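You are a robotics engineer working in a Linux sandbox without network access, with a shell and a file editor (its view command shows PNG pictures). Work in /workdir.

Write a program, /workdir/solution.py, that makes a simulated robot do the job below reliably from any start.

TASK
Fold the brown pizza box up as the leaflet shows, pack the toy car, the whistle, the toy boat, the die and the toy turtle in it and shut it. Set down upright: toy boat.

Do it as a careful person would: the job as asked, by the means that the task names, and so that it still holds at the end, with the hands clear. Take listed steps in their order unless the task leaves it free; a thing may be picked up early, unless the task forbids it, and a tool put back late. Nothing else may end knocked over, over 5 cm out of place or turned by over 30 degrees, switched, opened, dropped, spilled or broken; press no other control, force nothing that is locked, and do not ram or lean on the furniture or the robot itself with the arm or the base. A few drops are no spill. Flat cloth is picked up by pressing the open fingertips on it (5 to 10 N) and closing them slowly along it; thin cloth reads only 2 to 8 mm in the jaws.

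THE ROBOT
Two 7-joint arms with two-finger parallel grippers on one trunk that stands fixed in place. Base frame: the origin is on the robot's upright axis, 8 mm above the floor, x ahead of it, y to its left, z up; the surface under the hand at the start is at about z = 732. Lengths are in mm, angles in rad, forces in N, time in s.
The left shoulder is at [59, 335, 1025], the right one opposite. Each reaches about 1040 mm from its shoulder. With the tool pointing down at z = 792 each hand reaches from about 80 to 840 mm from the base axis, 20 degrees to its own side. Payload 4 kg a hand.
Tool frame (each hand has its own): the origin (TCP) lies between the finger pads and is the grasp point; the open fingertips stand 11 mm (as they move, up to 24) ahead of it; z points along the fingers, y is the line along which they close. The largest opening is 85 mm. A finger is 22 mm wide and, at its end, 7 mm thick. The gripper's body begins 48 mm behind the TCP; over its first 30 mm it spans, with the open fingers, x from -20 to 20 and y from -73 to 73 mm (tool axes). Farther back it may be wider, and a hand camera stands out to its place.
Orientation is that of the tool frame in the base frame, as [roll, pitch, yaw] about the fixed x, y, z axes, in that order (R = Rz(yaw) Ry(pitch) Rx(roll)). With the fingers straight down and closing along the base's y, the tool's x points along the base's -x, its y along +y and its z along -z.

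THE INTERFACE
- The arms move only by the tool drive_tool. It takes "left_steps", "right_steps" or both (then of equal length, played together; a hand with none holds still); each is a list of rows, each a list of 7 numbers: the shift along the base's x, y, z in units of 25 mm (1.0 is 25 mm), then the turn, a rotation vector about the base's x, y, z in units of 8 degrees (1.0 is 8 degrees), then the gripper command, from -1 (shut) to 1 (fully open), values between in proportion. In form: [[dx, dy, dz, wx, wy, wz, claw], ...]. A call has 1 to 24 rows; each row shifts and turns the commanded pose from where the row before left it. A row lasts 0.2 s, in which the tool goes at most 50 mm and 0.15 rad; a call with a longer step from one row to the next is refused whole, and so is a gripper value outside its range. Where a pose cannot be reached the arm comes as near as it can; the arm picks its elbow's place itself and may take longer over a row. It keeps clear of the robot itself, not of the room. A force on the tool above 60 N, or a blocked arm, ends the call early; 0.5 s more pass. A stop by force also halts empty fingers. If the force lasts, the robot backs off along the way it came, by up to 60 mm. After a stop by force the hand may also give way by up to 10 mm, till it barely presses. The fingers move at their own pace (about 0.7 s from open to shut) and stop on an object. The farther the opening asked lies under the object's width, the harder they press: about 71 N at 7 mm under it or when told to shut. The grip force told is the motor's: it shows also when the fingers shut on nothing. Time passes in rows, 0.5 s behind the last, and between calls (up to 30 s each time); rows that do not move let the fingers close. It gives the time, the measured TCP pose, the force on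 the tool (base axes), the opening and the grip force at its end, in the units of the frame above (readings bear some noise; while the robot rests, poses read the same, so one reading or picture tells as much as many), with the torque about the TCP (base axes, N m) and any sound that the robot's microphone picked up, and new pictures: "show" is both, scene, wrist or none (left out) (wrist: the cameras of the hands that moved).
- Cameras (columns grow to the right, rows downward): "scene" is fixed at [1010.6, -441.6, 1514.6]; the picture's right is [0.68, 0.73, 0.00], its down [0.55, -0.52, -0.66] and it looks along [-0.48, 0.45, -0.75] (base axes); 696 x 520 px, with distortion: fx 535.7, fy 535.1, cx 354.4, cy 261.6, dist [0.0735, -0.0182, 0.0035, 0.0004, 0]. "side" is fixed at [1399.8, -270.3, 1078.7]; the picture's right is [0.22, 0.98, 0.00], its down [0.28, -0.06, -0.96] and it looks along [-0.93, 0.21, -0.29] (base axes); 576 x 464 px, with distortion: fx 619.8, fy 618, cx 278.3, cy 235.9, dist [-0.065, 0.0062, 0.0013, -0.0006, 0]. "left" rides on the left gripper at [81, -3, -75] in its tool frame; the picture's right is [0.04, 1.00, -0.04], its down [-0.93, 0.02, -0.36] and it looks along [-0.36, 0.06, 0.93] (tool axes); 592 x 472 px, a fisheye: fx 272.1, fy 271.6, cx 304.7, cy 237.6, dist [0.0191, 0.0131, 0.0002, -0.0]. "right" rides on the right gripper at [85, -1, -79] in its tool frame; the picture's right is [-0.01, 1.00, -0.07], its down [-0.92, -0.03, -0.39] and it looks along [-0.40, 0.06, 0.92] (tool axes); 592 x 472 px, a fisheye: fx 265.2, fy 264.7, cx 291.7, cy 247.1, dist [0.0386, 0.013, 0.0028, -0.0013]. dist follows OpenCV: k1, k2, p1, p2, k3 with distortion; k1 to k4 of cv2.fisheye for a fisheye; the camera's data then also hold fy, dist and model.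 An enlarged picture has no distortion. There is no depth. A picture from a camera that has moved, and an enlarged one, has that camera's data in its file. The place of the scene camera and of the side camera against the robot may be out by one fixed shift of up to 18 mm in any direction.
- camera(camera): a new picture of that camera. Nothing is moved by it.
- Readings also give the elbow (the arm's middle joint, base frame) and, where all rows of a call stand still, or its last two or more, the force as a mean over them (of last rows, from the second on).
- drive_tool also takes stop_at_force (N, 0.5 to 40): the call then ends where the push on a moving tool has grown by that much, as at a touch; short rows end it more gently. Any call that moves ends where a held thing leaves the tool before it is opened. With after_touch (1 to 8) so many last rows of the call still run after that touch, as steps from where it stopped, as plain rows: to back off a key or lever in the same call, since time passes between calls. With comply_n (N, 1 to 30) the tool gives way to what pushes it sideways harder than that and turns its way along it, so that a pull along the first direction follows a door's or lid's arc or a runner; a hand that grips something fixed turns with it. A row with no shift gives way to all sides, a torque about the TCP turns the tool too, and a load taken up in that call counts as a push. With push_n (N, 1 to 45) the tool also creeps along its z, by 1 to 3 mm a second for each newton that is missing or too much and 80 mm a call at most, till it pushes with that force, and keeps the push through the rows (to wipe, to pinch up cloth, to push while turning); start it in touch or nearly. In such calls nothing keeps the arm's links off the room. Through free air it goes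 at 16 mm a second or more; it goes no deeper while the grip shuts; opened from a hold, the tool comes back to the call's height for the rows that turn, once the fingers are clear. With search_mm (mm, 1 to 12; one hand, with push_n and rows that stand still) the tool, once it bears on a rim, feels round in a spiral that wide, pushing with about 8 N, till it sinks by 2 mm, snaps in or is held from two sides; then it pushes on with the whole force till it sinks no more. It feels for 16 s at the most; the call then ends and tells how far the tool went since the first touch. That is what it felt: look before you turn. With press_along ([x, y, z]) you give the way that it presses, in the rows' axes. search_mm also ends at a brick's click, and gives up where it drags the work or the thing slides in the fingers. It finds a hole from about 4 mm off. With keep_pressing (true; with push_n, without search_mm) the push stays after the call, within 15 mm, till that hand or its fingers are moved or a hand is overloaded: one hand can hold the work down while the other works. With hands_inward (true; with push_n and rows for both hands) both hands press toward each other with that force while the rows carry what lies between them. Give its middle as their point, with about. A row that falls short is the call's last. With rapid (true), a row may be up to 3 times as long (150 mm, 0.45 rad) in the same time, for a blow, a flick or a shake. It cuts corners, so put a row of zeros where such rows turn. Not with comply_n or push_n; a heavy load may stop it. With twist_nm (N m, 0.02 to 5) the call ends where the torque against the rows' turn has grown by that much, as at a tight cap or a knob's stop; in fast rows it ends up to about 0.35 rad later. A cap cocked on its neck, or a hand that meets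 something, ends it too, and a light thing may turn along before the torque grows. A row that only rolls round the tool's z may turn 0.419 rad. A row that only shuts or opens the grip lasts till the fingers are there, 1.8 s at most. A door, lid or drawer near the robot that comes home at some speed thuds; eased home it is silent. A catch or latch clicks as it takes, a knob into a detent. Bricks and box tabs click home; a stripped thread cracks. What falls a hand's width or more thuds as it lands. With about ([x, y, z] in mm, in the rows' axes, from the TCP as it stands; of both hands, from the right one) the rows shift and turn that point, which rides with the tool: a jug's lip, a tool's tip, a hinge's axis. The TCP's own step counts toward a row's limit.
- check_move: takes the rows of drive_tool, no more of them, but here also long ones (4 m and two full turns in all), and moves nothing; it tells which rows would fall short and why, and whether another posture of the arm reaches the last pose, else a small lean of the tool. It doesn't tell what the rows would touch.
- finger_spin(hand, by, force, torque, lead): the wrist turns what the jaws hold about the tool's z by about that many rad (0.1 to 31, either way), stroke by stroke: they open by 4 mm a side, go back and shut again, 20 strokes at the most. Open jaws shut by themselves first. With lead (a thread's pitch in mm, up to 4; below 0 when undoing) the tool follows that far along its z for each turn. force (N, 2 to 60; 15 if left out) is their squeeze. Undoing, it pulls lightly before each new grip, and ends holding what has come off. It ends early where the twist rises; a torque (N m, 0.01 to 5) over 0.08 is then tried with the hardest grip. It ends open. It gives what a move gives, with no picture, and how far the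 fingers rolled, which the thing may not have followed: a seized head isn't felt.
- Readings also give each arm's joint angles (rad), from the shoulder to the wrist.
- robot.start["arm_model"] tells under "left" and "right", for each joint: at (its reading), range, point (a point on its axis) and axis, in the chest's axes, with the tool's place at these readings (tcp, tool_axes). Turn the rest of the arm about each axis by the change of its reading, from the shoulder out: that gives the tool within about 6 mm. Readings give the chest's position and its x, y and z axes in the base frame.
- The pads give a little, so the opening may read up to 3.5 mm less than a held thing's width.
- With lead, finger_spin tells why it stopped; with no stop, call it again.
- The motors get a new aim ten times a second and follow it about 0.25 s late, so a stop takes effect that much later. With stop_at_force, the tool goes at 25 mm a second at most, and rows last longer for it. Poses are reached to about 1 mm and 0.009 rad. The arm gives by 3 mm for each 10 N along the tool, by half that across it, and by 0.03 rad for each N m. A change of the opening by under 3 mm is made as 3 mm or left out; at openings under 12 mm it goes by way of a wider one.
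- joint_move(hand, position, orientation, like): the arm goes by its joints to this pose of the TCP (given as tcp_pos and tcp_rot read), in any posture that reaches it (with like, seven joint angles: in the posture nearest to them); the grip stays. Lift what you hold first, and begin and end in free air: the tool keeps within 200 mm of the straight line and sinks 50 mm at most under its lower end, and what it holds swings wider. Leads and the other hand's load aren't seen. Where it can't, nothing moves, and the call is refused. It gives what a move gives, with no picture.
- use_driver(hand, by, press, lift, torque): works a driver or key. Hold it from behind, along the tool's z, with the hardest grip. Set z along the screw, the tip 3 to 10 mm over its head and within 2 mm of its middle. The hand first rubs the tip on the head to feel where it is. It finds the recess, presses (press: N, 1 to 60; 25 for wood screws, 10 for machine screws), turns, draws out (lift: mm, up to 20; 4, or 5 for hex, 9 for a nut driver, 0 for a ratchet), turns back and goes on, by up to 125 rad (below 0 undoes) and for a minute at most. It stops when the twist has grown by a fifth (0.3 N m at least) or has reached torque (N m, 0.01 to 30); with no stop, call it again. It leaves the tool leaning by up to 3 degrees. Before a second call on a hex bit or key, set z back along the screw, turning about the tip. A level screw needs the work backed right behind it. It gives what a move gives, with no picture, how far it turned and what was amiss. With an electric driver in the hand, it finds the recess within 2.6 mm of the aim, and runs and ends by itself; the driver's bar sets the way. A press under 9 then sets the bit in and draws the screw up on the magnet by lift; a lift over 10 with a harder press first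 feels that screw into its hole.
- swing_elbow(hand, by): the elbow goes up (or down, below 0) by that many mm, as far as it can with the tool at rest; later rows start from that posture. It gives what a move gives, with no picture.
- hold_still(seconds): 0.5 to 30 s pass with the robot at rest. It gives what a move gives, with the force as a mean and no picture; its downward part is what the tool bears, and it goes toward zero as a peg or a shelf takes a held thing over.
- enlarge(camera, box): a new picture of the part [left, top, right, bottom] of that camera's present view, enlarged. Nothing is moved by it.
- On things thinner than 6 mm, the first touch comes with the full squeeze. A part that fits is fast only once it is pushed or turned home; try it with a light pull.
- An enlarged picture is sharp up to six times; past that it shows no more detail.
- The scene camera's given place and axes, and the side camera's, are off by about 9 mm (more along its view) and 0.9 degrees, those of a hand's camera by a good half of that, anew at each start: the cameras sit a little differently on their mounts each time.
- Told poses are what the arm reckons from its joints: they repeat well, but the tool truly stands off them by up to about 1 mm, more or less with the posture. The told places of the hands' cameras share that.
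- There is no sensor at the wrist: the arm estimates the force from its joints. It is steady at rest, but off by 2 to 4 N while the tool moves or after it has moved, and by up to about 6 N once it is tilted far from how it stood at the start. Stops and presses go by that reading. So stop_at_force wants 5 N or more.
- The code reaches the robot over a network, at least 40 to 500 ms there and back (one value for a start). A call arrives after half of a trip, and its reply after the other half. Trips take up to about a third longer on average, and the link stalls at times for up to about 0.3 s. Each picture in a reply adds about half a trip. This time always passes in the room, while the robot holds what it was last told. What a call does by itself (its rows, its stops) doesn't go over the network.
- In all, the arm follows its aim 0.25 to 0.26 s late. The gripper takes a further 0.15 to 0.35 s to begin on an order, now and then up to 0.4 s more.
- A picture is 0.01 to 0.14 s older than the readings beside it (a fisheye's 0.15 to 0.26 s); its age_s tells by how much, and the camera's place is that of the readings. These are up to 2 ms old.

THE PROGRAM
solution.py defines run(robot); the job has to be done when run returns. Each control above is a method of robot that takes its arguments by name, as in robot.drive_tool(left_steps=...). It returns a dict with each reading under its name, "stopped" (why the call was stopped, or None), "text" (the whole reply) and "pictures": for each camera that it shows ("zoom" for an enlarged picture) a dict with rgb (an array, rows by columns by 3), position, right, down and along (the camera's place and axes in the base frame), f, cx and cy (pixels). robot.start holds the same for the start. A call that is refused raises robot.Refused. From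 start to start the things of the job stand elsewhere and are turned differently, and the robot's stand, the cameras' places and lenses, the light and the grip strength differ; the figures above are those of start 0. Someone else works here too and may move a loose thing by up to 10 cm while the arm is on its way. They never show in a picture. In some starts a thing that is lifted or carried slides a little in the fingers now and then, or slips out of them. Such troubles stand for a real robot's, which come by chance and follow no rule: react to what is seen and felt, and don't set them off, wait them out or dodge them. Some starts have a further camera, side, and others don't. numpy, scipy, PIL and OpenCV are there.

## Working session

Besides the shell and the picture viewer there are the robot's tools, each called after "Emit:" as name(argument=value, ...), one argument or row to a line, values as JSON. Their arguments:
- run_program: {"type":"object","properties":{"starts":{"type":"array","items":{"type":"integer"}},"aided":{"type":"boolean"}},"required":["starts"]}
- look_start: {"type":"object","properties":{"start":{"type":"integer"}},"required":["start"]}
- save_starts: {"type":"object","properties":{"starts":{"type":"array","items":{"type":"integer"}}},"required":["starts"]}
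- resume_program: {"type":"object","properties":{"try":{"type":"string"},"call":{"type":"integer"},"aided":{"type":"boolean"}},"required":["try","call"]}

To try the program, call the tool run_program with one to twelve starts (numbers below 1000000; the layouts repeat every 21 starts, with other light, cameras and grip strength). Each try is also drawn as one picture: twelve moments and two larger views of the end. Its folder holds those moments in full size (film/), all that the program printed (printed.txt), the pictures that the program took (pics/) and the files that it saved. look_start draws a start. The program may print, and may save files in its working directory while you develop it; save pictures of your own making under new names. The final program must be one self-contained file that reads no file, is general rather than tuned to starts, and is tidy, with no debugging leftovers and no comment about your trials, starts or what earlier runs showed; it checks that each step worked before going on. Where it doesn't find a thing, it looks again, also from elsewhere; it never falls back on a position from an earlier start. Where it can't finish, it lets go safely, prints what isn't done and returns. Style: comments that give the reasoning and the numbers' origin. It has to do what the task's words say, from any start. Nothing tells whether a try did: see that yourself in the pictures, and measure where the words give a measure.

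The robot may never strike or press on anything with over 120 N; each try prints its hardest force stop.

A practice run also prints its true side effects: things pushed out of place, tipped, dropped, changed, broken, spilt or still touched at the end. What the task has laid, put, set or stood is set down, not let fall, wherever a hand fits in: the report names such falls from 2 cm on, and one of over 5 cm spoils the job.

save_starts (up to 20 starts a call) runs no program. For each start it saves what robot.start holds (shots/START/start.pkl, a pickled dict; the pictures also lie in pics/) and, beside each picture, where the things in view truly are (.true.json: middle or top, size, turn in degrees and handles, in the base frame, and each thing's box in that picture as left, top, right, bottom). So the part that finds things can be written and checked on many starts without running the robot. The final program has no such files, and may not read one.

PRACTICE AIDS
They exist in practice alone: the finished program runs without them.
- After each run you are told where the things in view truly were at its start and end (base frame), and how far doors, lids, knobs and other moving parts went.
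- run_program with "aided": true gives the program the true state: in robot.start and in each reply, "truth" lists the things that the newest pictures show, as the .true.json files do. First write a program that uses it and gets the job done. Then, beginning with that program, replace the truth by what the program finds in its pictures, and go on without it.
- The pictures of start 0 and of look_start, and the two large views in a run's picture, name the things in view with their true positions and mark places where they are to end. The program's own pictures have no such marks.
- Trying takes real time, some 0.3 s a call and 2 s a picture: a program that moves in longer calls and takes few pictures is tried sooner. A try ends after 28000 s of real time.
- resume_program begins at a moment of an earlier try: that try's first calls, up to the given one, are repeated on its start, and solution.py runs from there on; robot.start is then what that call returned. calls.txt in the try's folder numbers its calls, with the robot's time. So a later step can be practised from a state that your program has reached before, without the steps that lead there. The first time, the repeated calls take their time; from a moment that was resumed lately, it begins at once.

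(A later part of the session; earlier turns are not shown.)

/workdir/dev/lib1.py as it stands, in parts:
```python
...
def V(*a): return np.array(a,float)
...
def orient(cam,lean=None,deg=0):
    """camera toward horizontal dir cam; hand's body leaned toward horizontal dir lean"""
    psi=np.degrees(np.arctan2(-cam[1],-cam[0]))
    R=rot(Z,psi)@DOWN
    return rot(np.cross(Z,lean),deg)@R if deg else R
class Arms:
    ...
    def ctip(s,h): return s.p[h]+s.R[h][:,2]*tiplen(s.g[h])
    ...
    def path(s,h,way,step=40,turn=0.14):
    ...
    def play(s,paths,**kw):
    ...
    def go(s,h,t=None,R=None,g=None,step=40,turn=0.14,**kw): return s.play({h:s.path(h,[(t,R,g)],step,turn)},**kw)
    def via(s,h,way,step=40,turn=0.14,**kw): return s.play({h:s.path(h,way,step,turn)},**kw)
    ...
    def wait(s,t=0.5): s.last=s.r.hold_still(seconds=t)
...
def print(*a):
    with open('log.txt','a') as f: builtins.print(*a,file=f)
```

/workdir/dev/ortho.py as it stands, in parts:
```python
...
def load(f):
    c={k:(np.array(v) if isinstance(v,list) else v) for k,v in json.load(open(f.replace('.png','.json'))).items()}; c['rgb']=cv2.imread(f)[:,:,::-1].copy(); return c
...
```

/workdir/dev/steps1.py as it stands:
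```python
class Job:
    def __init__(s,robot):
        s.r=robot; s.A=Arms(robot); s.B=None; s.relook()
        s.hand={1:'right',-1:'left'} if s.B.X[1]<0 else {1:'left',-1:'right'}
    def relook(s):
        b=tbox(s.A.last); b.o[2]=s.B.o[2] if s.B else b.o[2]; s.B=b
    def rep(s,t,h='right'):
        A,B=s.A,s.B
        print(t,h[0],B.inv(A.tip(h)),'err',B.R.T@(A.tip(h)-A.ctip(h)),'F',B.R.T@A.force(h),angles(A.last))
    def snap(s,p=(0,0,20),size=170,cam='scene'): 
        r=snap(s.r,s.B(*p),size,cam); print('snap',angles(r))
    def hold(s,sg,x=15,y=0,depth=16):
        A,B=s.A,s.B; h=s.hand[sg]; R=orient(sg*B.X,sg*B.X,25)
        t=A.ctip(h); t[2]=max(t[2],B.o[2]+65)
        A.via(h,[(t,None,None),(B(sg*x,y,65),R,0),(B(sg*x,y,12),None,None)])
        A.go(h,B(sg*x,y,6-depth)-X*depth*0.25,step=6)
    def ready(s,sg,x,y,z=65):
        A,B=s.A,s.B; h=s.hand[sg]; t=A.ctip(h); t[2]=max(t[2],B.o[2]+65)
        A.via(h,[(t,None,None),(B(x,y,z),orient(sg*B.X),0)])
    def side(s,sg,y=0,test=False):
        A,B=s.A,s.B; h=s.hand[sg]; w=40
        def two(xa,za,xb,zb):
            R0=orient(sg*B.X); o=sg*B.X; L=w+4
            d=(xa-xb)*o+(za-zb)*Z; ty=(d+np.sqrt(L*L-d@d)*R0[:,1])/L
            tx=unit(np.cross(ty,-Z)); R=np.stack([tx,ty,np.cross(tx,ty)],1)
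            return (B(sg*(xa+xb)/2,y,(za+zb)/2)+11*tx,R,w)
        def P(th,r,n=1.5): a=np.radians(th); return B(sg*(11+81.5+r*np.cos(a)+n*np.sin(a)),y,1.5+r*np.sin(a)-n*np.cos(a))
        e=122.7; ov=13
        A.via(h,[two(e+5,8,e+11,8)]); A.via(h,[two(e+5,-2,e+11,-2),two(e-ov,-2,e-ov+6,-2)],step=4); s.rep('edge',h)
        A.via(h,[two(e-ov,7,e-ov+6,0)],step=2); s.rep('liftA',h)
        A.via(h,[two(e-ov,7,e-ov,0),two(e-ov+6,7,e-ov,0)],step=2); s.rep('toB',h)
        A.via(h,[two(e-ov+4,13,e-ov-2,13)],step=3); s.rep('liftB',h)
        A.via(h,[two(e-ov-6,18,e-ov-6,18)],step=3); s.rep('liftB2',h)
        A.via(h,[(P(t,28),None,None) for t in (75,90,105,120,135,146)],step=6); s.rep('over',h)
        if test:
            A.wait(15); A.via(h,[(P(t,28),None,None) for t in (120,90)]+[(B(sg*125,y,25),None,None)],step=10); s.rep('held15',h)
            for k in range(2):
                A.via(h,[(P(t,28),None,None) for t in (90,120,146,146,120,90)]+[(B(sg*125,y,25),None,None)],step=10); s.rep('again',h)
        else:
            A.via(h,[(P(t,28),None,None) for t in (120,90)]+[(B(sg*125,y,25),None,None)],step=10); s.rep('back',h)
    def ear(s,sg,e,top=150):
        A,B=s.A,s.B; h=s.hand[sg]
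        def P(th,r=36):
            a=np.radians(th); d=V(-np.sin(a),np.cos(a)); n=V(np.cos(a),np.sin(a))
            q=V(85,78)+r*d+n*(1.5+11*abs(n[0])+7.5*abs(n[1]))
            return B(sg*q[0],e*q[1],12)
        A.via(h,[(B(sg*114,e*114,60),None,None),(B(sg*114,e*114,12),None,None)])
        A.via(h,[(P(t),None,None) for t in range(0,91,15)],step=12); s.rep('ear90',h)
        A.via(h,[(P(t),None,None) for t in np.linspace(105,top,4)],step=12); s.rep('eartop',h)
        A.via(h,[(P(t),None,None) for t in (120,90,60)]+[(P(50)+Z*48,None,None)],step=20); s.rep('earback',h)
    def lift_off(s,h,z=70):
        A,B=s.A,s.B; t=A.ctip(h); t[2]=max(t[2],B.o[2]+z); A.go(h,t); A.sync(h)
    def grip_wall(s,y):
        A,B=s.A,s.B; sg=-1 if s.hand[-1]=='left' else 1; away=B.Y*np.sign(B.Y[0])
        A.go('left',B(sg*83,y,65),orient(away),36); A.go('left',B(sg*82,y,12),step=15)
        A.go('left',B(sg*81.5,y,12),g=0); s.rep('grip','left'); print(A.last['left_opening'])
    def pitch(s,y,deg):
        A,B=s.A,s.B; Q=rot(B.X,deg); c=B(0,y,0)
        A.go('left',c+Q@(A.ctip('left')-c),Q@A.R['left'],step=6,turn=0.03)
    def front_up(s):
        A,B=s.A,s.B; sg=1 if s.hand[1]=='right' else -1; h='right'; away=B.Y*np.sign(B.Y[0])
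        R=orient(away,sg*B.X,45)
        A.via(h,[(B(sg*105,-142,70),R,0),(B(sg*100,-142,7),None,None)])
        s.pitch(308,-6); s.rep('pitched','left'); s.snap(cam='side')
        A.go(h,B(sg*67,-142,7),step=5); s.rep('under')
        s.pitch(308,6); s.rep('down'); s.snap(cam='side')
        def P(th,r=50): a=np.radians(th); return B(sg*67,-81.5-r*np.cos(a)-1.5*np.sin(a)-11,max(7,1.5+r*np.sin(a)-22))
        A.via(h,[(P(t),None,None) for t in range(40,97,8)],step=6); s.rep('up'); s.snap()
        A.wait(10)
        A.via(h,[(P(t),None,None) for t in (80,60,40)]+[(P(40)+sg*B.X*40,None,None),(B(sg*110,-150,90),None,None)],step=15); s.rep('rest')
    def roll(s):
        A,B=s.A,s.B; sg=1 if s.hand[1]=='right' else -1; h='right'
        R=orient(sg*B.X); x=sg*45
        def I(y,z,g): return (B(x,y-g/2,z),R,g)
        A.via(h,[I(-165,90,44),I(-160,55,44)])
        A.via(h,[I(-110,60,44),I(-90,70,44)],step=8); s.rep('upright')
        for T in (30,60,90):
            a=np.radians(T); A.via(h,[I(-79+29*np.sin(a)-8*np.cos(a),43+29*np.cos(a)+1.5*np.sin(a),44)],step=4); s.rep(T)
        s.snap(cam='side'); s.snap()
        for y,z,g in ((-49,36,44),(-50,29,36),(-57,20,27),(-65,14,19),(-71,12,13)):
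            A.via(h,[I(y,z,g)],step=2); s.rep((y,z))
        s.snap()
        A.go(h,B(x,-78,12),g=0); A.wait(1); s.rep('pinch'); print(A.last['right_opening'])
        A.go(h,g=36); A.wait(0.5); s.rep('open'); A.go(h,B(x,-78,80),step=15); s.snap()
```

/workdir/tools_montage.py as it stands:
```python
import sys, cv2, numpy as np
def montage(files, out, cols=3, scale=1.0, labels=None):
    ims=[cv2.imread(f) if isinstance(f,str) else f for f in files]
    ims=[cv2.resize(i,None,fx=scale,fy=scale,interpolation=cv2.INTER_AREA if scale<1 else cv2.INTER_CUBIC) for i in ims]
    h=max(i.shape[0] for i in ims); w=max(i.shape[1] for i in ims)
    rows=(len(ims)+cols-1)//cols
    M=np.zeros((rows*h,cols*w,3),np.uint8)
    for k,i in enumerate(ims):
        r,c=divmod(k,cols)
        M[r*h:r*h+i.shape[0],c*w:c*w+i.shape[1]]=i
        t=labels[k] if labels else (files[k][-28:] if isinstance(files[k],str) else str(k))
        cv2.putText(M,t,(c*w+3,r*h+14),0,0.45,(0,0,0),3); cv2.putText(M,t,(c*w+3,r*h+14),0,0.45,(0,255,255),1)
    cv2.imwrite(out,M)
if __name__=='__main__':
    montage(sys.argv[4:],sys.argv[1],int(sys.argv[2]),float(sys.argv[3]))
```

View /workdir/v/m1.png

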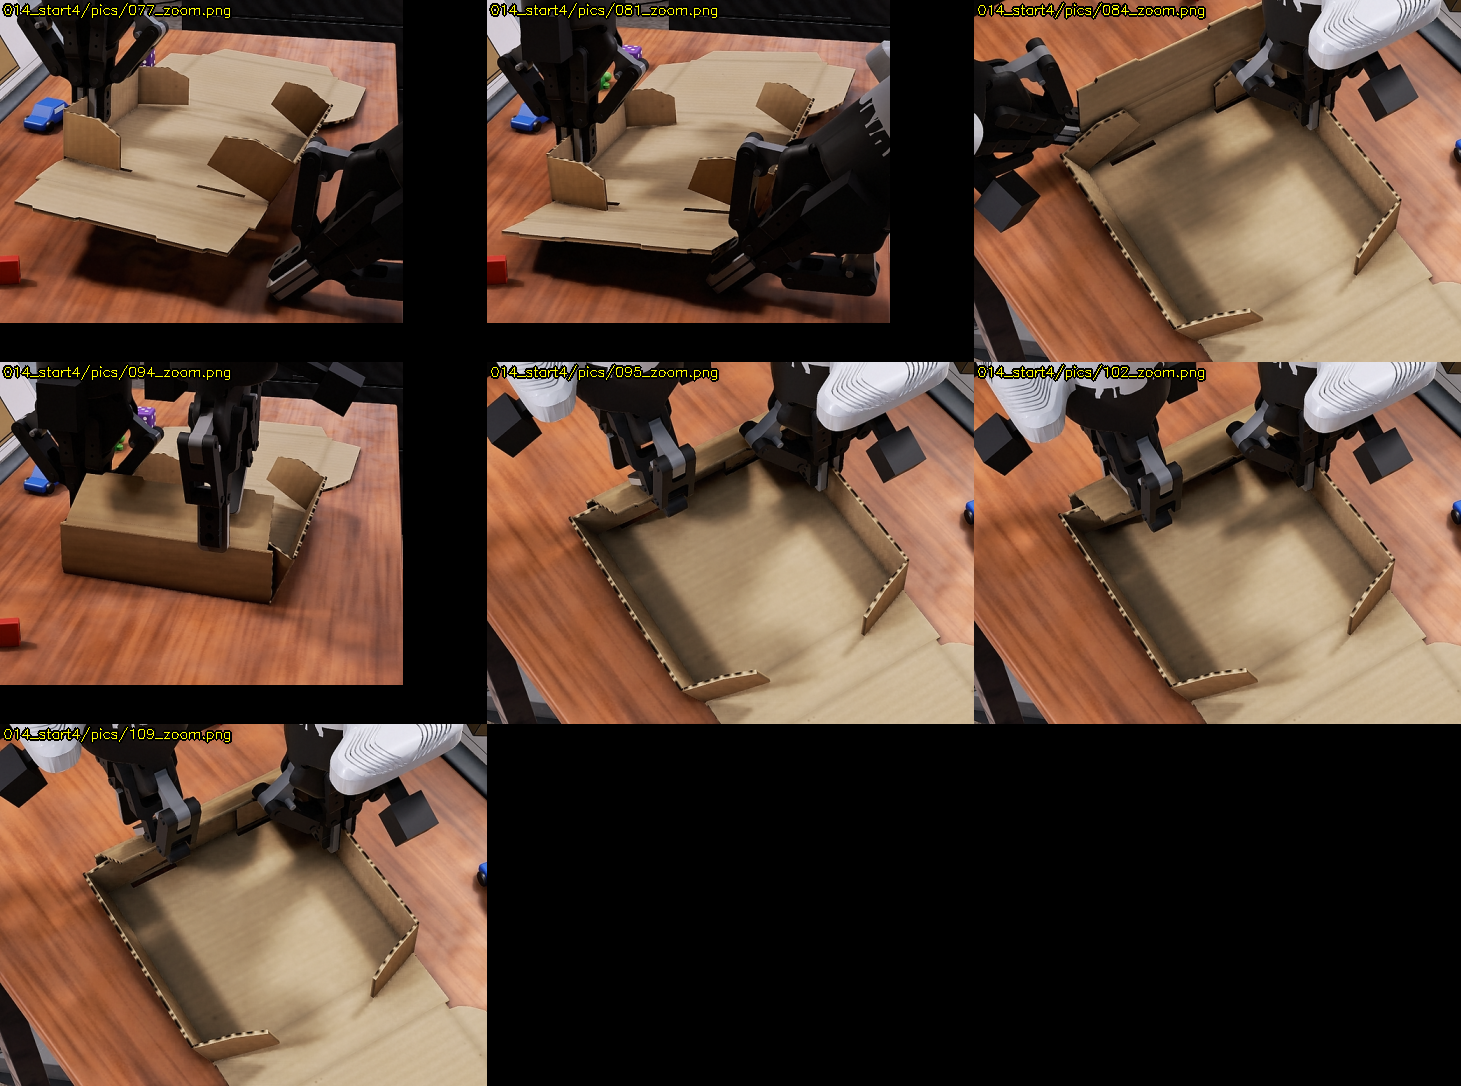

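```bash
cd /workdir && python3 tools_montage.py v/m1.png 2 1.3 runs/014_start4/pics/094_zoom.png runs/014_start4/pics/095_zoom.png runs/014_start4/pics/102_zoom.png runs/014_start4/pics/109_zoom.png; python3 - <<E
import json
d=json.load(open('shots/4/pics/'+[f for f in __import__('os').listdir('shots/4/pics') if f.endswith('scene.true.json')][0]))
t=d if isinstance(d,list) else d['things']
for x in t:
    if 'wall' in x['name'] or x['name']=='brown pizza box' or 'lid' in x['name']: print(x)
E
```

```text
{'name': 'brown pizza box', 'centre': [497.0, -71.0, 739.0], 'size': [163.0, 163.0, 3.0], 'yaw': -97.0, 'tilt': 0, 'foot_top_z': [737.0, 740.0], 'box': [286, 237, 409, 343]}
{'name': 'brown pizza box front wall', 'centre': [396.0, -59.0, 739.0], 'moves': 'turns', 'axis': [0.12, 0.99, 0.0], 'pivot': [416.0, -62.0, 739.0], 'now': -0.0, 'shut_open': [90.0, 0.0], 'box': [277, 223, 362, 274]}
{'name': 'brown pizza box wall top', 'centre': [372.0, -57.0, 739.0], 'moves': 'turns', 'axis': [0.12, 0.99, 0.0], 'pivot': [376.0, -57.0, 739.0], 'now': 0.0, 'shut_open': [90.0, 0.0], 'box': [277, 222, 350, 257]}
{'name': 'brown pizza box inner wall', 'centre': [349.0, -54.0, 739.0], 'handles': [[337.0, -52.0, 739.0]], 'moves': 'turns', 'axis': [0.12, 0.99, 0.0], 'pivot': [369.0, -56.0, 739.0], 'now': 0.0, 'shut_open': [90.0, 0.0], 'box': [269, 209, 348, 255]}
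```

View /workdir/v/m1.png

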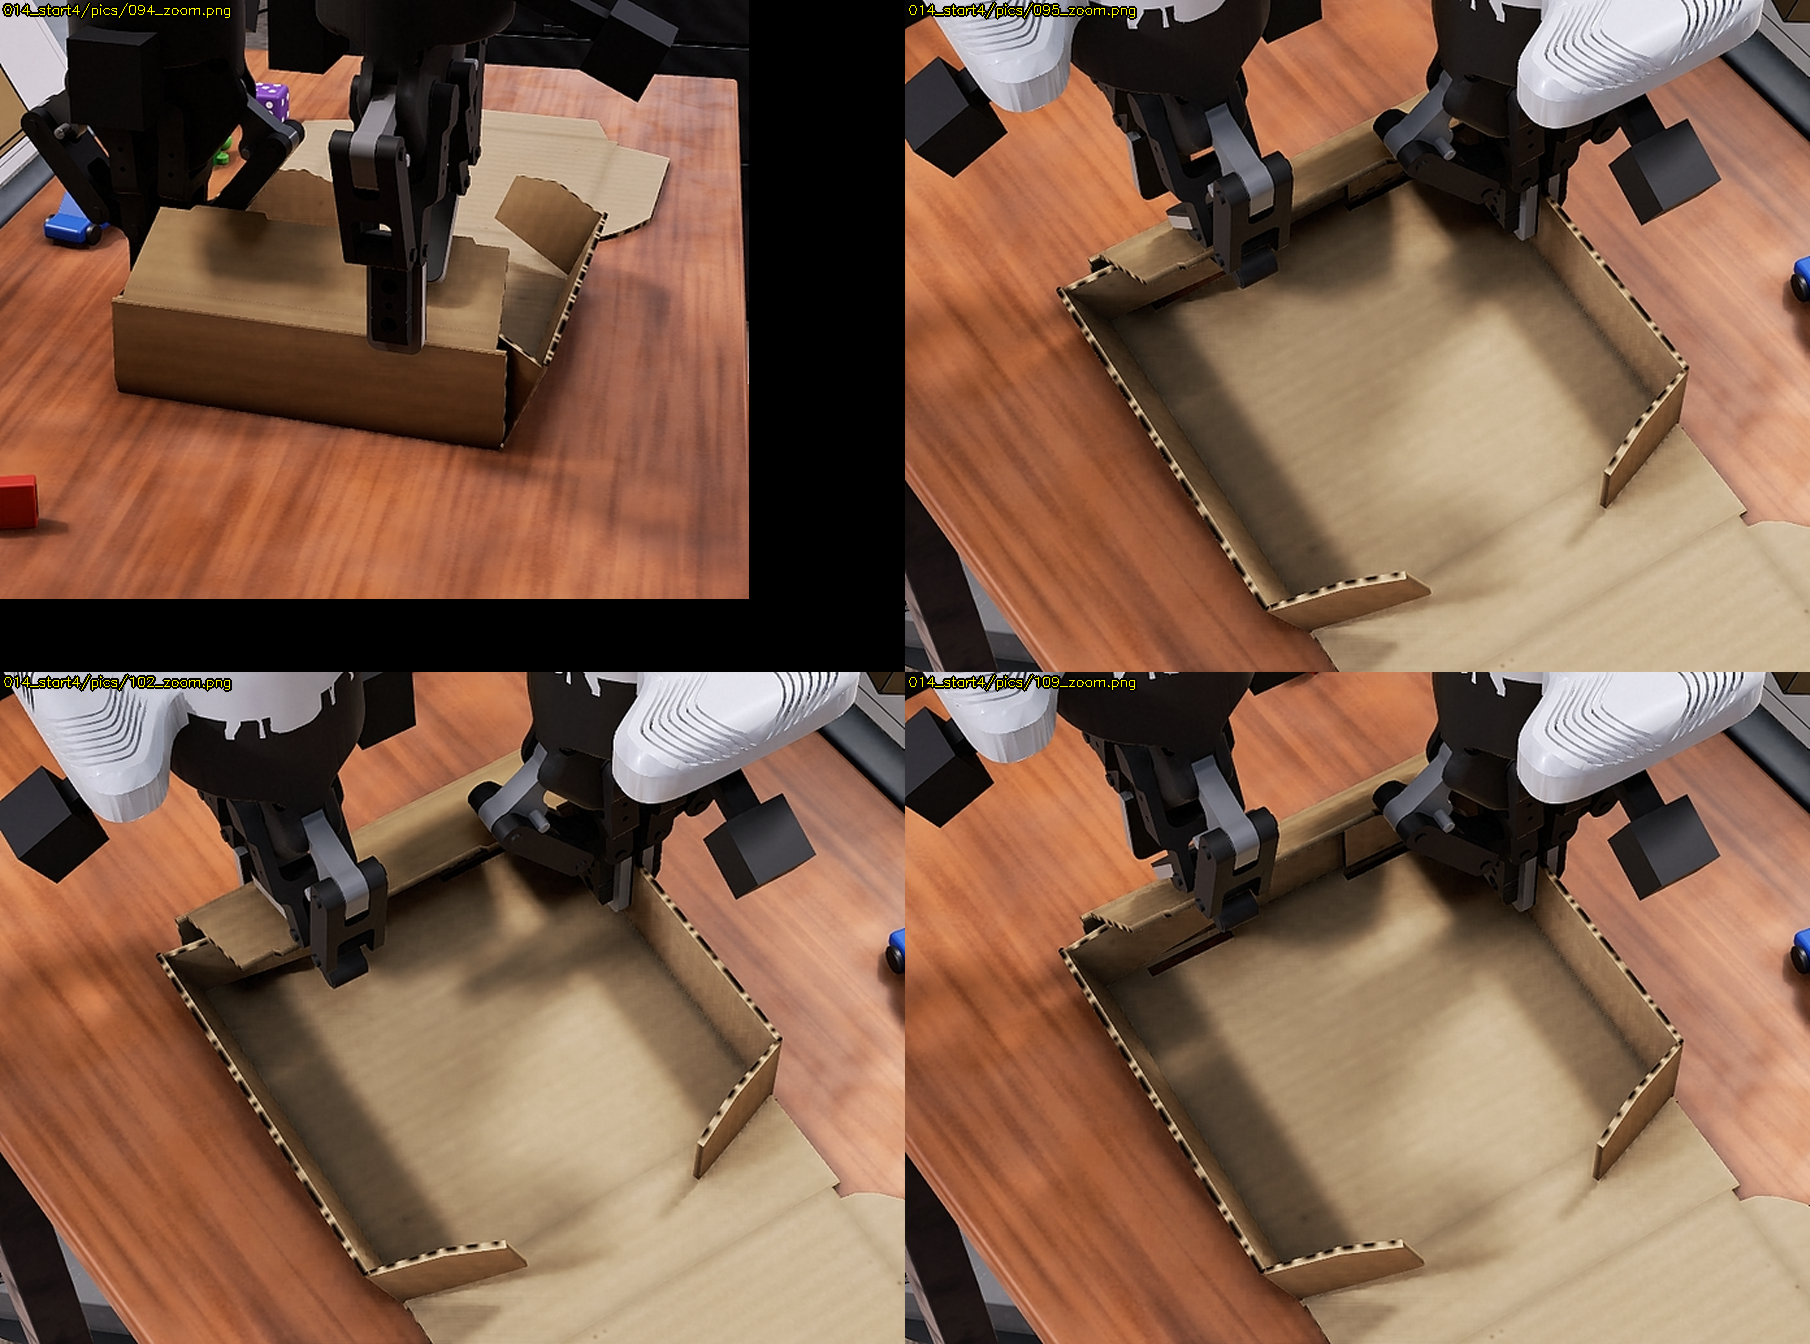

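```bash
cd /workdir; ls dev runs/013_start4; cat runs/013_start4/log.txt | cut -c1-200 | head -40; tail -15 runs/013_start4/solution.py 2>/dev/null
```

```text
dev:
lib0.py
lib1.py
ortho.py
steps1.py

runs/013_start4:
calls.txt
film
film.png
log.txt
pics
printed.txt
solution.py
edge r [136.2  -2.    0.2] err [12.6 -0.5  2.2] F [21.5 -0.4  8.4] box[497.0, -71.0, 739.0] -97.0 t0 
liftA r [135.2  -2.9   4.1] err [11.6 -1.3  0.6] F [19.7 -0.5  3.9] box[498.0, -71.0, 739.0] -97.0 t0 rs=10
toB r [134.5   1.7   3.9] err [10.9  0.2  0.4] F [18.6  1.5  3. ] box[498.0, -71.0, 739.0] -97.0 t0 rs=11
liftB r [130.6   1.8  12.4] err [ 9.   0.3 -0.6] F [14.8  3.2  0.7] box[498.0, -71.0, 739.0] -97.0 t0 rs=29
liftB2 r [123.3   0.3  20. ] err [8.6 0.3 2. ] F [16.1  1.7  5.6] box[498.0, -71.0, 739.0] -97.0 t0 rs=42
over r [71.8 -0.8 22.4] err [ 1.7 -0.8  4. ] F [8.  0.6 7.9] box[498.0, -71.0, 739.0] -97.0 t0 rs=136 rfe=-3 rbe=-3
back r [123.6  -2.   25.7] err [-1.4 -2.   0.7] F [ 1.2  1.5 -0.8] box[498.0, -71.0, 739.0] -97.0 t0 rs=69 rfe=-1 rbe=-1
edge l [-135.7    2.7    0.3] err [-12.1   1.2   2.3] F [-17.8  -2.6   4.2] box[498.0, -71.0, 739.0] -97.0 t0 rs=69 rfe=-1 rbe=-1
liftA l [-135.     2.5    3.9] err [-11.4   1.    0.4] F [-17.   -2.3   0.2] box[498.0, -71.0, 739.0] -97.0 t0 ls=10 rs=69 rfe=-1 rbe=-1
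toB l [-135.3   -0.9    4.1] err [-11.7   0.6   0.6] F [-16.7  -3.1  -0.7] box[498.0, -71.0, 739.0] -97.0 t0 ls=10 rs=69 rfe=-1 rbe=-1
liftB l [-131.6   -1.5   12.3] err [-10.   -0.   -0.7] F [-12.8  -2.7  -3.2] box[498.0, -71.0, 739.0] -97.0 t0 ls=28 rs=69 rfe=-1 rbe=-1
liftB2 l [-124.8    0.5   18.5] err [-10.1   0.5   0.5] F [-14.3  -2.5   0.3] box[498.0, -71.0, 739.0] -97.0 t0 ls=38 rs=69 rfe=-1 rbe=-1
over l [-72.7   1.3  22.8] err [-2.6  1.3  4.4] F [-6.5 -1.5  5.9] box[498.0, -71.0, 739.0] -97.0 t0 ls=135 rs=69 lbe=-1 lfe=-1 rfe=-1 rbe=-1
held15 l [-124.3    0.1   25.7] err [0.7 0.1 0.7] F [-1.4 -1.7 -2.1] box[498.0, -71.0, 739.0] -97.0 t0 ls=81 rs=69 lbe=-1 lfe=-1 rfe=-1 rbe=-1
again l [-124.7   -0.2   25.7] err [ 0.3 -0.2  0.7] F [-0.5 -3.  -3.4] box[498.0, -71.0, 739.0] -97.0 t0 ls=81 rs=69 lbe=-1 lfe=-1 rfe=-1 rbe=-1
again l [-124.7   -0.1   25.4] err [ 0.3 -0.1  0.4] F [-0.8 -3.  -1.5] box[498.0, -71.0, 739.0] -97.0 t0 ls=81 rs=69 lbe=-1 lfe=-1 rfe=-1 rbe=-1
ear90 l [-48.2  86.5  12.5] err [ 0.8 -0.5  0.5] F [-1.3 -0.4 -3.8] box[498.0, -71.0, 739.0] -97.0 t0 lbe=101 rs=69 ls=89 rfe=-1 rbe=-1
eartop l [-49.3  63.   12.1] err [-0.1  0.2  0.1] F [-1.2 -1.5 -1.8] box[498.0, -71.0, 739.0] -97.0 t0 lbe=135 rs=69 ls=79 rfe=-1 rbe=-1
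earback l [-66.6 111.9  59. ] err [ 0.  -0.2 -1. ] F [-2.2 -1.5 -1.7] box[498.0, -71.0, 739.0] -97.0 t0 rs=69 lbe=71 rfe=-1 rbe=-1 ls=78
ear90 l [-47.9 -86.5  12.5] err [1.1 0.5 0.5] F [-2.7 -2.  -1.2] box[498.0, -71.0, 739.0] -97.0 t0 lfe=102 rs=69 ls=89 rfe=-1 rbe=-1
eartop l [-53.6 -54.   12.1] err [0.6 0.2 0.1] F [ 0.2 -1.4 -1.4] box[498.0, -71.0, 739.0] -97.0 t0 lfe=150 rs=69 ls=80 rfe=-1 rbe=-1
earback l [ -65.9 -111.3   61.1] err [0.8 0.8 1.1] F [-0.6 -1.4 -1.4] box[498.0, -71.0, 739.0] -97.0 t0 rs=69 lfe=76 rfe=-1 rbe=-1 ls=79
ear90 r [47.4 85.5 12.3] err [-1.6 -1.5  0.3] F [-0.1  0.5  0.8] box[498.0, -71.0, 739.0] -97.0 t0 rbe=103 ls=79 lfe=76 lbe=71 rs=75
eartop r [48. 61. 12.] err [-1.3 -1.9 -0. ] F [0.7 1.9 0.6] box[498.0, -71.0, 739.0] -97.0 t0 rbe=136 ls=79 rs=68 lfe=76 lbe=71
earback r [ 65.9 110.1  60. ] err [-0.7 -2.  -0. ] F [0.4 2.3 0.9] box[498.0, -71.0, 739.0] -97.0 t0 ls=79 rbe=68 lfe=76 lbe=71 rs=67
ear90 r [ 46.  -89.3  11.8] err [-3.  -2.3 -0.2] F [-0.1  1.7  0.3] box[499.0, -71.0, 739.0] -97.0 t0 rfe=95 ls=79 lfe=76 lbe=71 rs=78
eartop r [ 60.  -48.8  12.5] err [-2.1 -1.9  0.5] F [-0.1  0.2  1.4] box[499.0, -71.0, 739.0] -97.0 t0 rfe=159 ls=79 rs=65 lfe=76 lbe=71
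earback r [  64.5 -113.6   60.6] err [-2.1 -1.5  0.6] F [-0.6 -1.   0.7] box[499.0, -71.0, 739.0] -97.0 t0 ls=79 rfe=80 lfe=76 lbe=71 rs=65
snap box[499.0, -71.0, 739.0] -97.0 t0 ls=79 lfe=76 lbe=71 rs=65 rfe=80 rbe=68
snap box[499.0, -71.0, 739.0] -97.0 t0 ls=79 lfe=76 lbe=71 rs=65 rfe=80 rbe=68
        A.via(h,[(B(sg*114,e*114,60),None,None),(B(sg*114,e*114,12),None,None)])
        A.via(h,[(P(t),None,None) for t in range(0,91,15)],step=12); s.rep('ear90',h)
        A.via(h,[(P(t),None,None) for t in np.linspace(105,top,4)],step=12); s.rep('eartop',h)
        A.via(h,[(P(t),None,None) for t in (120,90,60)]+[(P(50)+Z*48,None,None)],step=20); s.rep('earback',h)
def run(robot):
    J=Job(robot); A=J.A; B=J.B
    t=A.ctip('left'); t[2]=B.o[2]+340; A.go('left',t)
    A.play({'left':A.path('left',[(B(-100,0,340),orient(-B.X,-B.X,20),0),(B(-55,0,200),None,None)]),'right':A.path('right',[(B(175,0,100),orient(B.X),0),(B(140,0,60),None,None)])})
    J.hold(-1); J.side(1); J.relook()
    J.ready(-1,-140,0); J.hold(1); J.side(-1,test=True); J.relook()
    J.hold(1,45,depth=7)
    J.ready(-1,-120,0); J.ear(-1,1,135); J.ear(-1,-1,150)
    J.ready(1,120,0); J.hold(-1,45,depth=7); J.relook(); J.ear(1,1,135); J.ear(1,-1,165)
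    J.ready(1,170,-100,120)
    J.snap(); J.snap(cam='side')
```

```bash
cd /workdir && python3 - <<'E'
s=open('dev/steps1.py').read()
a=s.index("        if test:"); b=s.index("    def ear(")
s=s[:a]+"""        A.wait(hold); A.via(h,[(P(t,28),None,None) for t in (120,90)]+[(B(sg*125,y,25),None,None)],step=10); s.rep('back',h)
"""+s[b:]
s=s.replace("def side(s,sg,y=0,test=False)","def side(s,sg,y=0,hold=30)")
a=s.index("    def roll(")
s=s[:a]+'''    def roll(s):
        A,B=s.A,s.B; sg=1 if s.hand[1]=='right' else -1; h='right'; x=sg*40
        def I(y,z,g=0,a=0):
            c,n=np.cos(np.radians(a)),np.sin(np.radians(a))
            return (B(x,y-c*g/2,z+n*g/2),orient(sg*B.X,B.Y,a),g)
        def C(T,r=25):
            w=np.radians(min(90,0.75*T)); t=np.radians(T)
            return V(-81.5+6.8*np.sin(w)+r*np.sin(t)-1.5*np.cos(t),42.6+6.8*np.cos(w)+r*np.cos(t)+1.5*np.sin(t))
        A.via(h,[I(-170,90),I(-165,45)])
        A.via(h,[I(-110,60),I(*(C(0)-V(7.5,2)))],step=10); s.rep('upright')
        A.via(h,[I(*(C(T)-V(7.5,2))) for T in (20,40,60)],step=5); s.rep(60)
        A.via(h,[I(*C(80),0,6),I(*C(100),0,12)],step=4); s.rep(100)
        A.via(h,[I(*C(100),g,12) for g in range(4,45,4)]); s.rep('opened'); s.snap((0,-60,30),120,cam=s.cam2)
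        A.via(h,[I(*C(100),44,a) for a in (6,0,-6)]); s.rep('straddle')
        for T in (110,125,140,155,170):
            A.via(h,[I(*C(t),C(t)[0]+83.5,-6 if t<115 else 0) for t in (T-10,T-5,T)],step=3); s.rep(T)
        s.snap((0,-60,30),120)
        A.go(h,B(x,-78.1,14),g=6); A.wait(1); s.rep('pinch'); print(A.last['right_opening'],A.last['right_gripper_force'])
        A.go(h,g=30); A.wait(0.5); s.rep('open'); A.go(h,B(x,-78,80),step=15); s.snap((0,-60,30),120)
'''
s=s.replace("s.relook()\n        s.hand","s.relook(); s.cam2='side' if 'side' in robot.start.get('pictures',{}) else 'scene'\n        s.hand")
s=s.replace("s.pitch(308,-6); s.rep('pitched','left'); s.snap(cam='side')","s.pitch(308,-6); s.rep('pitched','left')").replace("s.rep('down'); s.snap(cam='side')","s.rep('down')").replace("s.rep('up'); s.snap()","s.rep('up')")
open('dev/steps1.py','w').write(s)
E
cat dev/lib1.py dev/steps1.py - > solution.py <<'E'
def run(robot):
    J=Job(robot); A=J.A; B=J.B
    t=A.ctip('left'); t[2]=B.o[2]+340; A.go('left',t)
    r=1 if J.hand[1]=='right' else -1
    A.play({'left':A.path('left',[(B(-r*100,0,340),orient(-r*B.X,-r*B.X,20),0),(B(-r*55,0,200),None,None)]),'right':A.path('right',[(B(r*175,0,100),orient(r*B.X),0),(B(r*140,0,60),None,None)])})
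    J.hold(-r); J.side(r); J.relook()
    J.ready(-r,-r*140,0); J.hold(r); J.side(-r); J.relook()
    J.hold(r,45,depth=7)
    J.ready(-r,-r*120,0); J.ear(-r,1,145); J.ear(-r,-1,145)
    J.ready(r,r*120,0); J.hold(-r,45,depth=7); J.relook(); J.ear(r,1,145); J.ear(r,-1,145)
    J.ready(r,r*170,-100,120)
    J.lift_off('left'); J.grip_wall(20); J.relook(); J.front_up(); J.relook(); J.roll()
E
```

```text
(no output)
```

Emit:
run_program(
  starts=[4,7],
  aided=true,
)

```text
start 4: the program ran to its end; ended at 215 s after 79 calls; force stops 0; side effects: toy box left side is still touched; picture: runs/015_start4/film.png
truly, at the start (base frame, mm): brown pizza box middle [497.0, -71.0, 739.0], turned -97.0 degrees; toy car middle [589.0, 90.0, 748.0], turned 165.0 degrees; brown pizza box inside top [499.0, -72.0, 740.0], turned -97.0 degrees; whistle middle [313.0, 39.0, 746.0], turned -73.0 degrees; toy boat middle [353.0, 104.0, 752.0], turned -30.0 degrees; die middle [763.0, 38.0, 749.0], turned 178.0 degrees; toy turtle middle [698.0, 61.0, 747.0], turned -39.0 degrees; box leaflet middle [565.0, 253.0, 870.0], turned -1.0 degrees; folded orange t-shirt middle [442.0, 486.0, 768.0], turned 90.0 degrees; brown pizza box right front ear middle [382.0, -160.0, 739.0], turned to -0.0 degrees (shut 90.0, open 0.0); brown pizza box right side middle [485.0, -173.0, 739.0], turned to 0.0 degrees (shut 90.0, open 0.0); folded orange t-shirt middle [432.0, 482.0, 747.0], turned 88.0 degrees; brown pizza box front wall middle [396.0, -59.0, 739.0], turned to -0.0 degrees (shut 90.0, open 0.0); orange t-shirt middle [699.0, 497.0, 759.0], its own corners (two of the hem, then the upper outer ends) [[749.0, 520.0, 740.0], [695.0, 491.0, 739.0],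 [667.0, 560.0, 738.0], [741.0, 382.0, 739.0]], the middle of its top edge [653.0, 463.0, 739.0], 22% lying open; brown pizza box wall top middle [372.0, -57.0, 739.0], turned to 0.0 degrees (shut 90.0, open 0.0); brown pizza box inner wall middle [349.0, -54.0, 739.0], turned to 0.0 degrees (shut 90.0, open 0.0)
truly, at the end (base frame, mm): brown pizza box middle [499.0, -72.0, 739.0], turned -97.0 degrees; toy car middle [589.0, 90.0, 748.0], turned 165.0 degrees; brown pizza box inside top [501.0, -72.0, 741.0], turned -97.0 degrees; whistle middle [313.0, 39.0, 746.0], turned -73.0 degrees; toy boat middle [353.0, 104.0, 752.0], turned -30.0 degrees; die middle [763.0, 38.0, 749.0], turned 178.0 degrees; toy turtle middle [698.0, 61.0, 747.0], turned -39.0 degrees; brown pizza box left side middle [509.0, 9.0, 760.0], turned to 89.7 degrees (shut 90.0, open 0.0); brown pizza box inner wall middle [410.0, -62.0, 790.0], turned to 33.5 degrees (shut 90.0, open 0.0); brown pizza box left back ear middle [591.0, -23.0, 760.0], turned to 72.0 degrees (shut 90.0, open 0.0); brown pizza box right front ear middle [411.0, -121.0, 762.0], turned to 81.2 degrees (shut 90.0, open 0.0); brown pizza box wall top middle [394.0, -60.0, 774.0], turned to 56.1 degrees (shut 90.0, open 0.0); brown pizza box front wall middle [405.0, -61.0, 755.0], turned to 51.3 degrees (shut 90.0, open 0.0); brown pizza box left front ear middle [427.0, -7.0, 760.0], turned to 86.8 degrees (shut 90.0, open 0.0); brown pizza box right side middle [489.0, -156.0, 759.0], turned to 82.7 degrees (shut 90.0, open 0.0); brown pizza box back wall middle [601.0, -84.0, 739.0], turned to -0.0 degrees (shut 90.0, open 0.0)
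truly, parts that move: brown pizza box right front ear turns from 90 (shut) to 0 (open) degrees: -0 at the start, -9.1 to 143.3 on the way, 81.2 at the end; brown pizza box right side turns from 90 (shut) to 0 (open) degrees: 0 at the start, 0 to 138.6 on the way, 82.7 at the end; brown pizza box front wall turns from 90 (shut) to 0 (open) degrees: -0 at the start, -0 to 91.8 on the way, 51.3 at the end; brown pizza box wall top turns from 90 (shut) to 0 (open) degrees: 0 at the start, -5.2 to 98.7 on the way, 56.1 at the end; brown pizza box inner wall turns from 90 (shut) to 0 (open) degrees: 0 at the start, -3.7 to 61.4 on the way, 33.5 at the end; brown pizza box right back ear turns from 90 (shut) to 0 (open) degrees: 0 at the start, -9 to 145.9 on the way, 76.4 at the end; brown pizza box back wall turns from 90 (shut) to 0 (open) degrees: -0 at the start, -0.3 to 4.4 on the way, -0 at the end; brown pizza box left front ear turns from 90 (shut) to 0 (open) degrees: -0 at the start, -5.9 to 144.9 on the way, 86.8 at the end

start 7: the program ran to its end; ended at 238 s after 82 calls; force stops 0; side effects: the hand isn't clear of toy box; picture: runs/015_start7/film.png
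truly, at the start (base frame, mm): brown pizza box middle [536.0, -118.0, 735.0], turned 89.0 degrees; toy car middle [539.0, 28.0, 744.0], turned -7.0 degrees; brown pizza box inside top [534.0, -118.0, 736.0], turned 89.0 degrees; whistle middle [324.0, 18.0, 742.0], turned -63.0 degrees; toy boat middle [410.0, 49.0, 746.0], turned 158.0 degrees; die middle [618.0, 20.0, 745.0], turned -96.0 degrees; toy turtle middle [841.0, -7.0, 742.0], turned -39.0 degrees; brown pizza box left side middle [534.0, -220.0, 735.0], turned to 0.0 degrees (shut 90.0, open 0.0); brown pizza box left back ear middle [433.0, -218.0, 735.0], turned to 0.0 degrees (shut 90.0, open 0.0); brown pizza box back wall middle [434.0, -116.0, 735.0], turned to -0.0 degrees (shut 90.0, open 0.0); box leaflet middle [617.0, 192.0, 866.0], turned -3.0 degrees; brown pizza box left front ear middle [638.0, -222.0, 735.0], turned to -0.0 degrees (shut 90.0, open 0.0); brown pizza box front wall middle [638.0, -120.0, 735.0], turned to -0.0 degrees (shut 90.0, open 0.0); brown pizza box left lid wing middle [333.0, -207.0, 735.0], turned to 0.0 degrees (shut 90.0, open 0.0); brown pizza box wall top middle [662.0, -120.0, 735.0], turned to 0.0 degrees (shut 90.0, open 0.0); brown pizza box lid middle [337.0, -115.0, 735.0], turned to 0.0 degrees (shut 90.0, open 0.0)
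truly, at the end (base frame, mm): brown pizza box middle [524.0, -105.0, 735.0], turned 90.0 degrees; toy car middle [538.0, 33.0, 744.0], turned -1.0 degrees; brown pizza box inside top [522.0, -105.0, 736.0], turned 90.0 degrees; whistle middle [323.0, 24.0, 742.0], turned -54.0 degrees; toy boat middle [410.0, 49.0, 746.0], turned 158.0 degrees; die middle [618.0, 31.0, 745.0], turned -97.0 degrees; toy turtle middle [841.0, -7.0, 742.0], turned -39.0 degrees; brown pizza box right side middle [523.0, -3.0, 735.0], turned to 0.0 degrees (shut 90.0, open 0.0); brown pizza box right back ear middle [422.0, -4.0, 735.0], turned to 0.0 degrees (shut 90.0, open 0.0); brown pizza box front wall middle [626.0, -104.0, 735.0], turned to 0.0 degrees (shut 90.0, open 0.0); brown pizza box wall top middle [650.0, -104.0, 735.0], turned to -0.0 degrees (shut 90.0, open 0.0); brown pizza box left front ear middle [628.0, -206.0, 735.0], turned to 0.0 degrees (shut 90.0, open 0.0); brown pizza box back wall middle [422.0, -105.0, 735.0], turned to -0.0 degrees (shut 90.0, open 0.0); brown pizza box right front ear middle [627.0, -2.0, 735.0], turned to 0.0 degrees (shut 90.0, open 0.0); brown pizza box inner wall middle [673.0, -104.0, 735.0], turned to -0.0 degrees (shut 90.0, open 0.0); brown pizza box left side middle [524.0, -207.0, 735.0], turned to -0.1 degrees (shut 90.0, open 0.0)
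truly, parts that move: brown pizza box left side turns from 90 (shut) to 0 (open) degrees: 0 at the start, -0.1 to 0.1 on the way, -0.1 at the end; brown pizza box left back ear turns from 90 (shut) to 0 (open) degrees: 0 at the start, 0 to 0 on the way, 0 at the end; brown pizza box back wall turns from 90 (shut) to 0 (open) degrees: -0 at the start, -0 to -0 on the way, -0 at the end; brown pizza box left front ear turns from 90 (shut) to 0 (open) degrees: -0 at the start, -0 to -0 on the way, 0 at the end; brown pizza box front wall turns from 90 (shut) to 0 (open) degrees: -0 at the start, -0 to -0 on the way, 0 at the end; brown pizza box left lid wing turns from 90 (shut) to 0 (open) degrees: 0 at the start, 0 to 0 on the way, 0 at the end; brown pizza box wall top turns from 90 (shut) to 0 (open) degrees: 0 at the start, 0 to 0 on the way, -0 at the end; brown pizza box lid turns from 90 (shut) to 0 (open) degrees: 0 at the start, 0 to 0 on the way, -0 at the end
```

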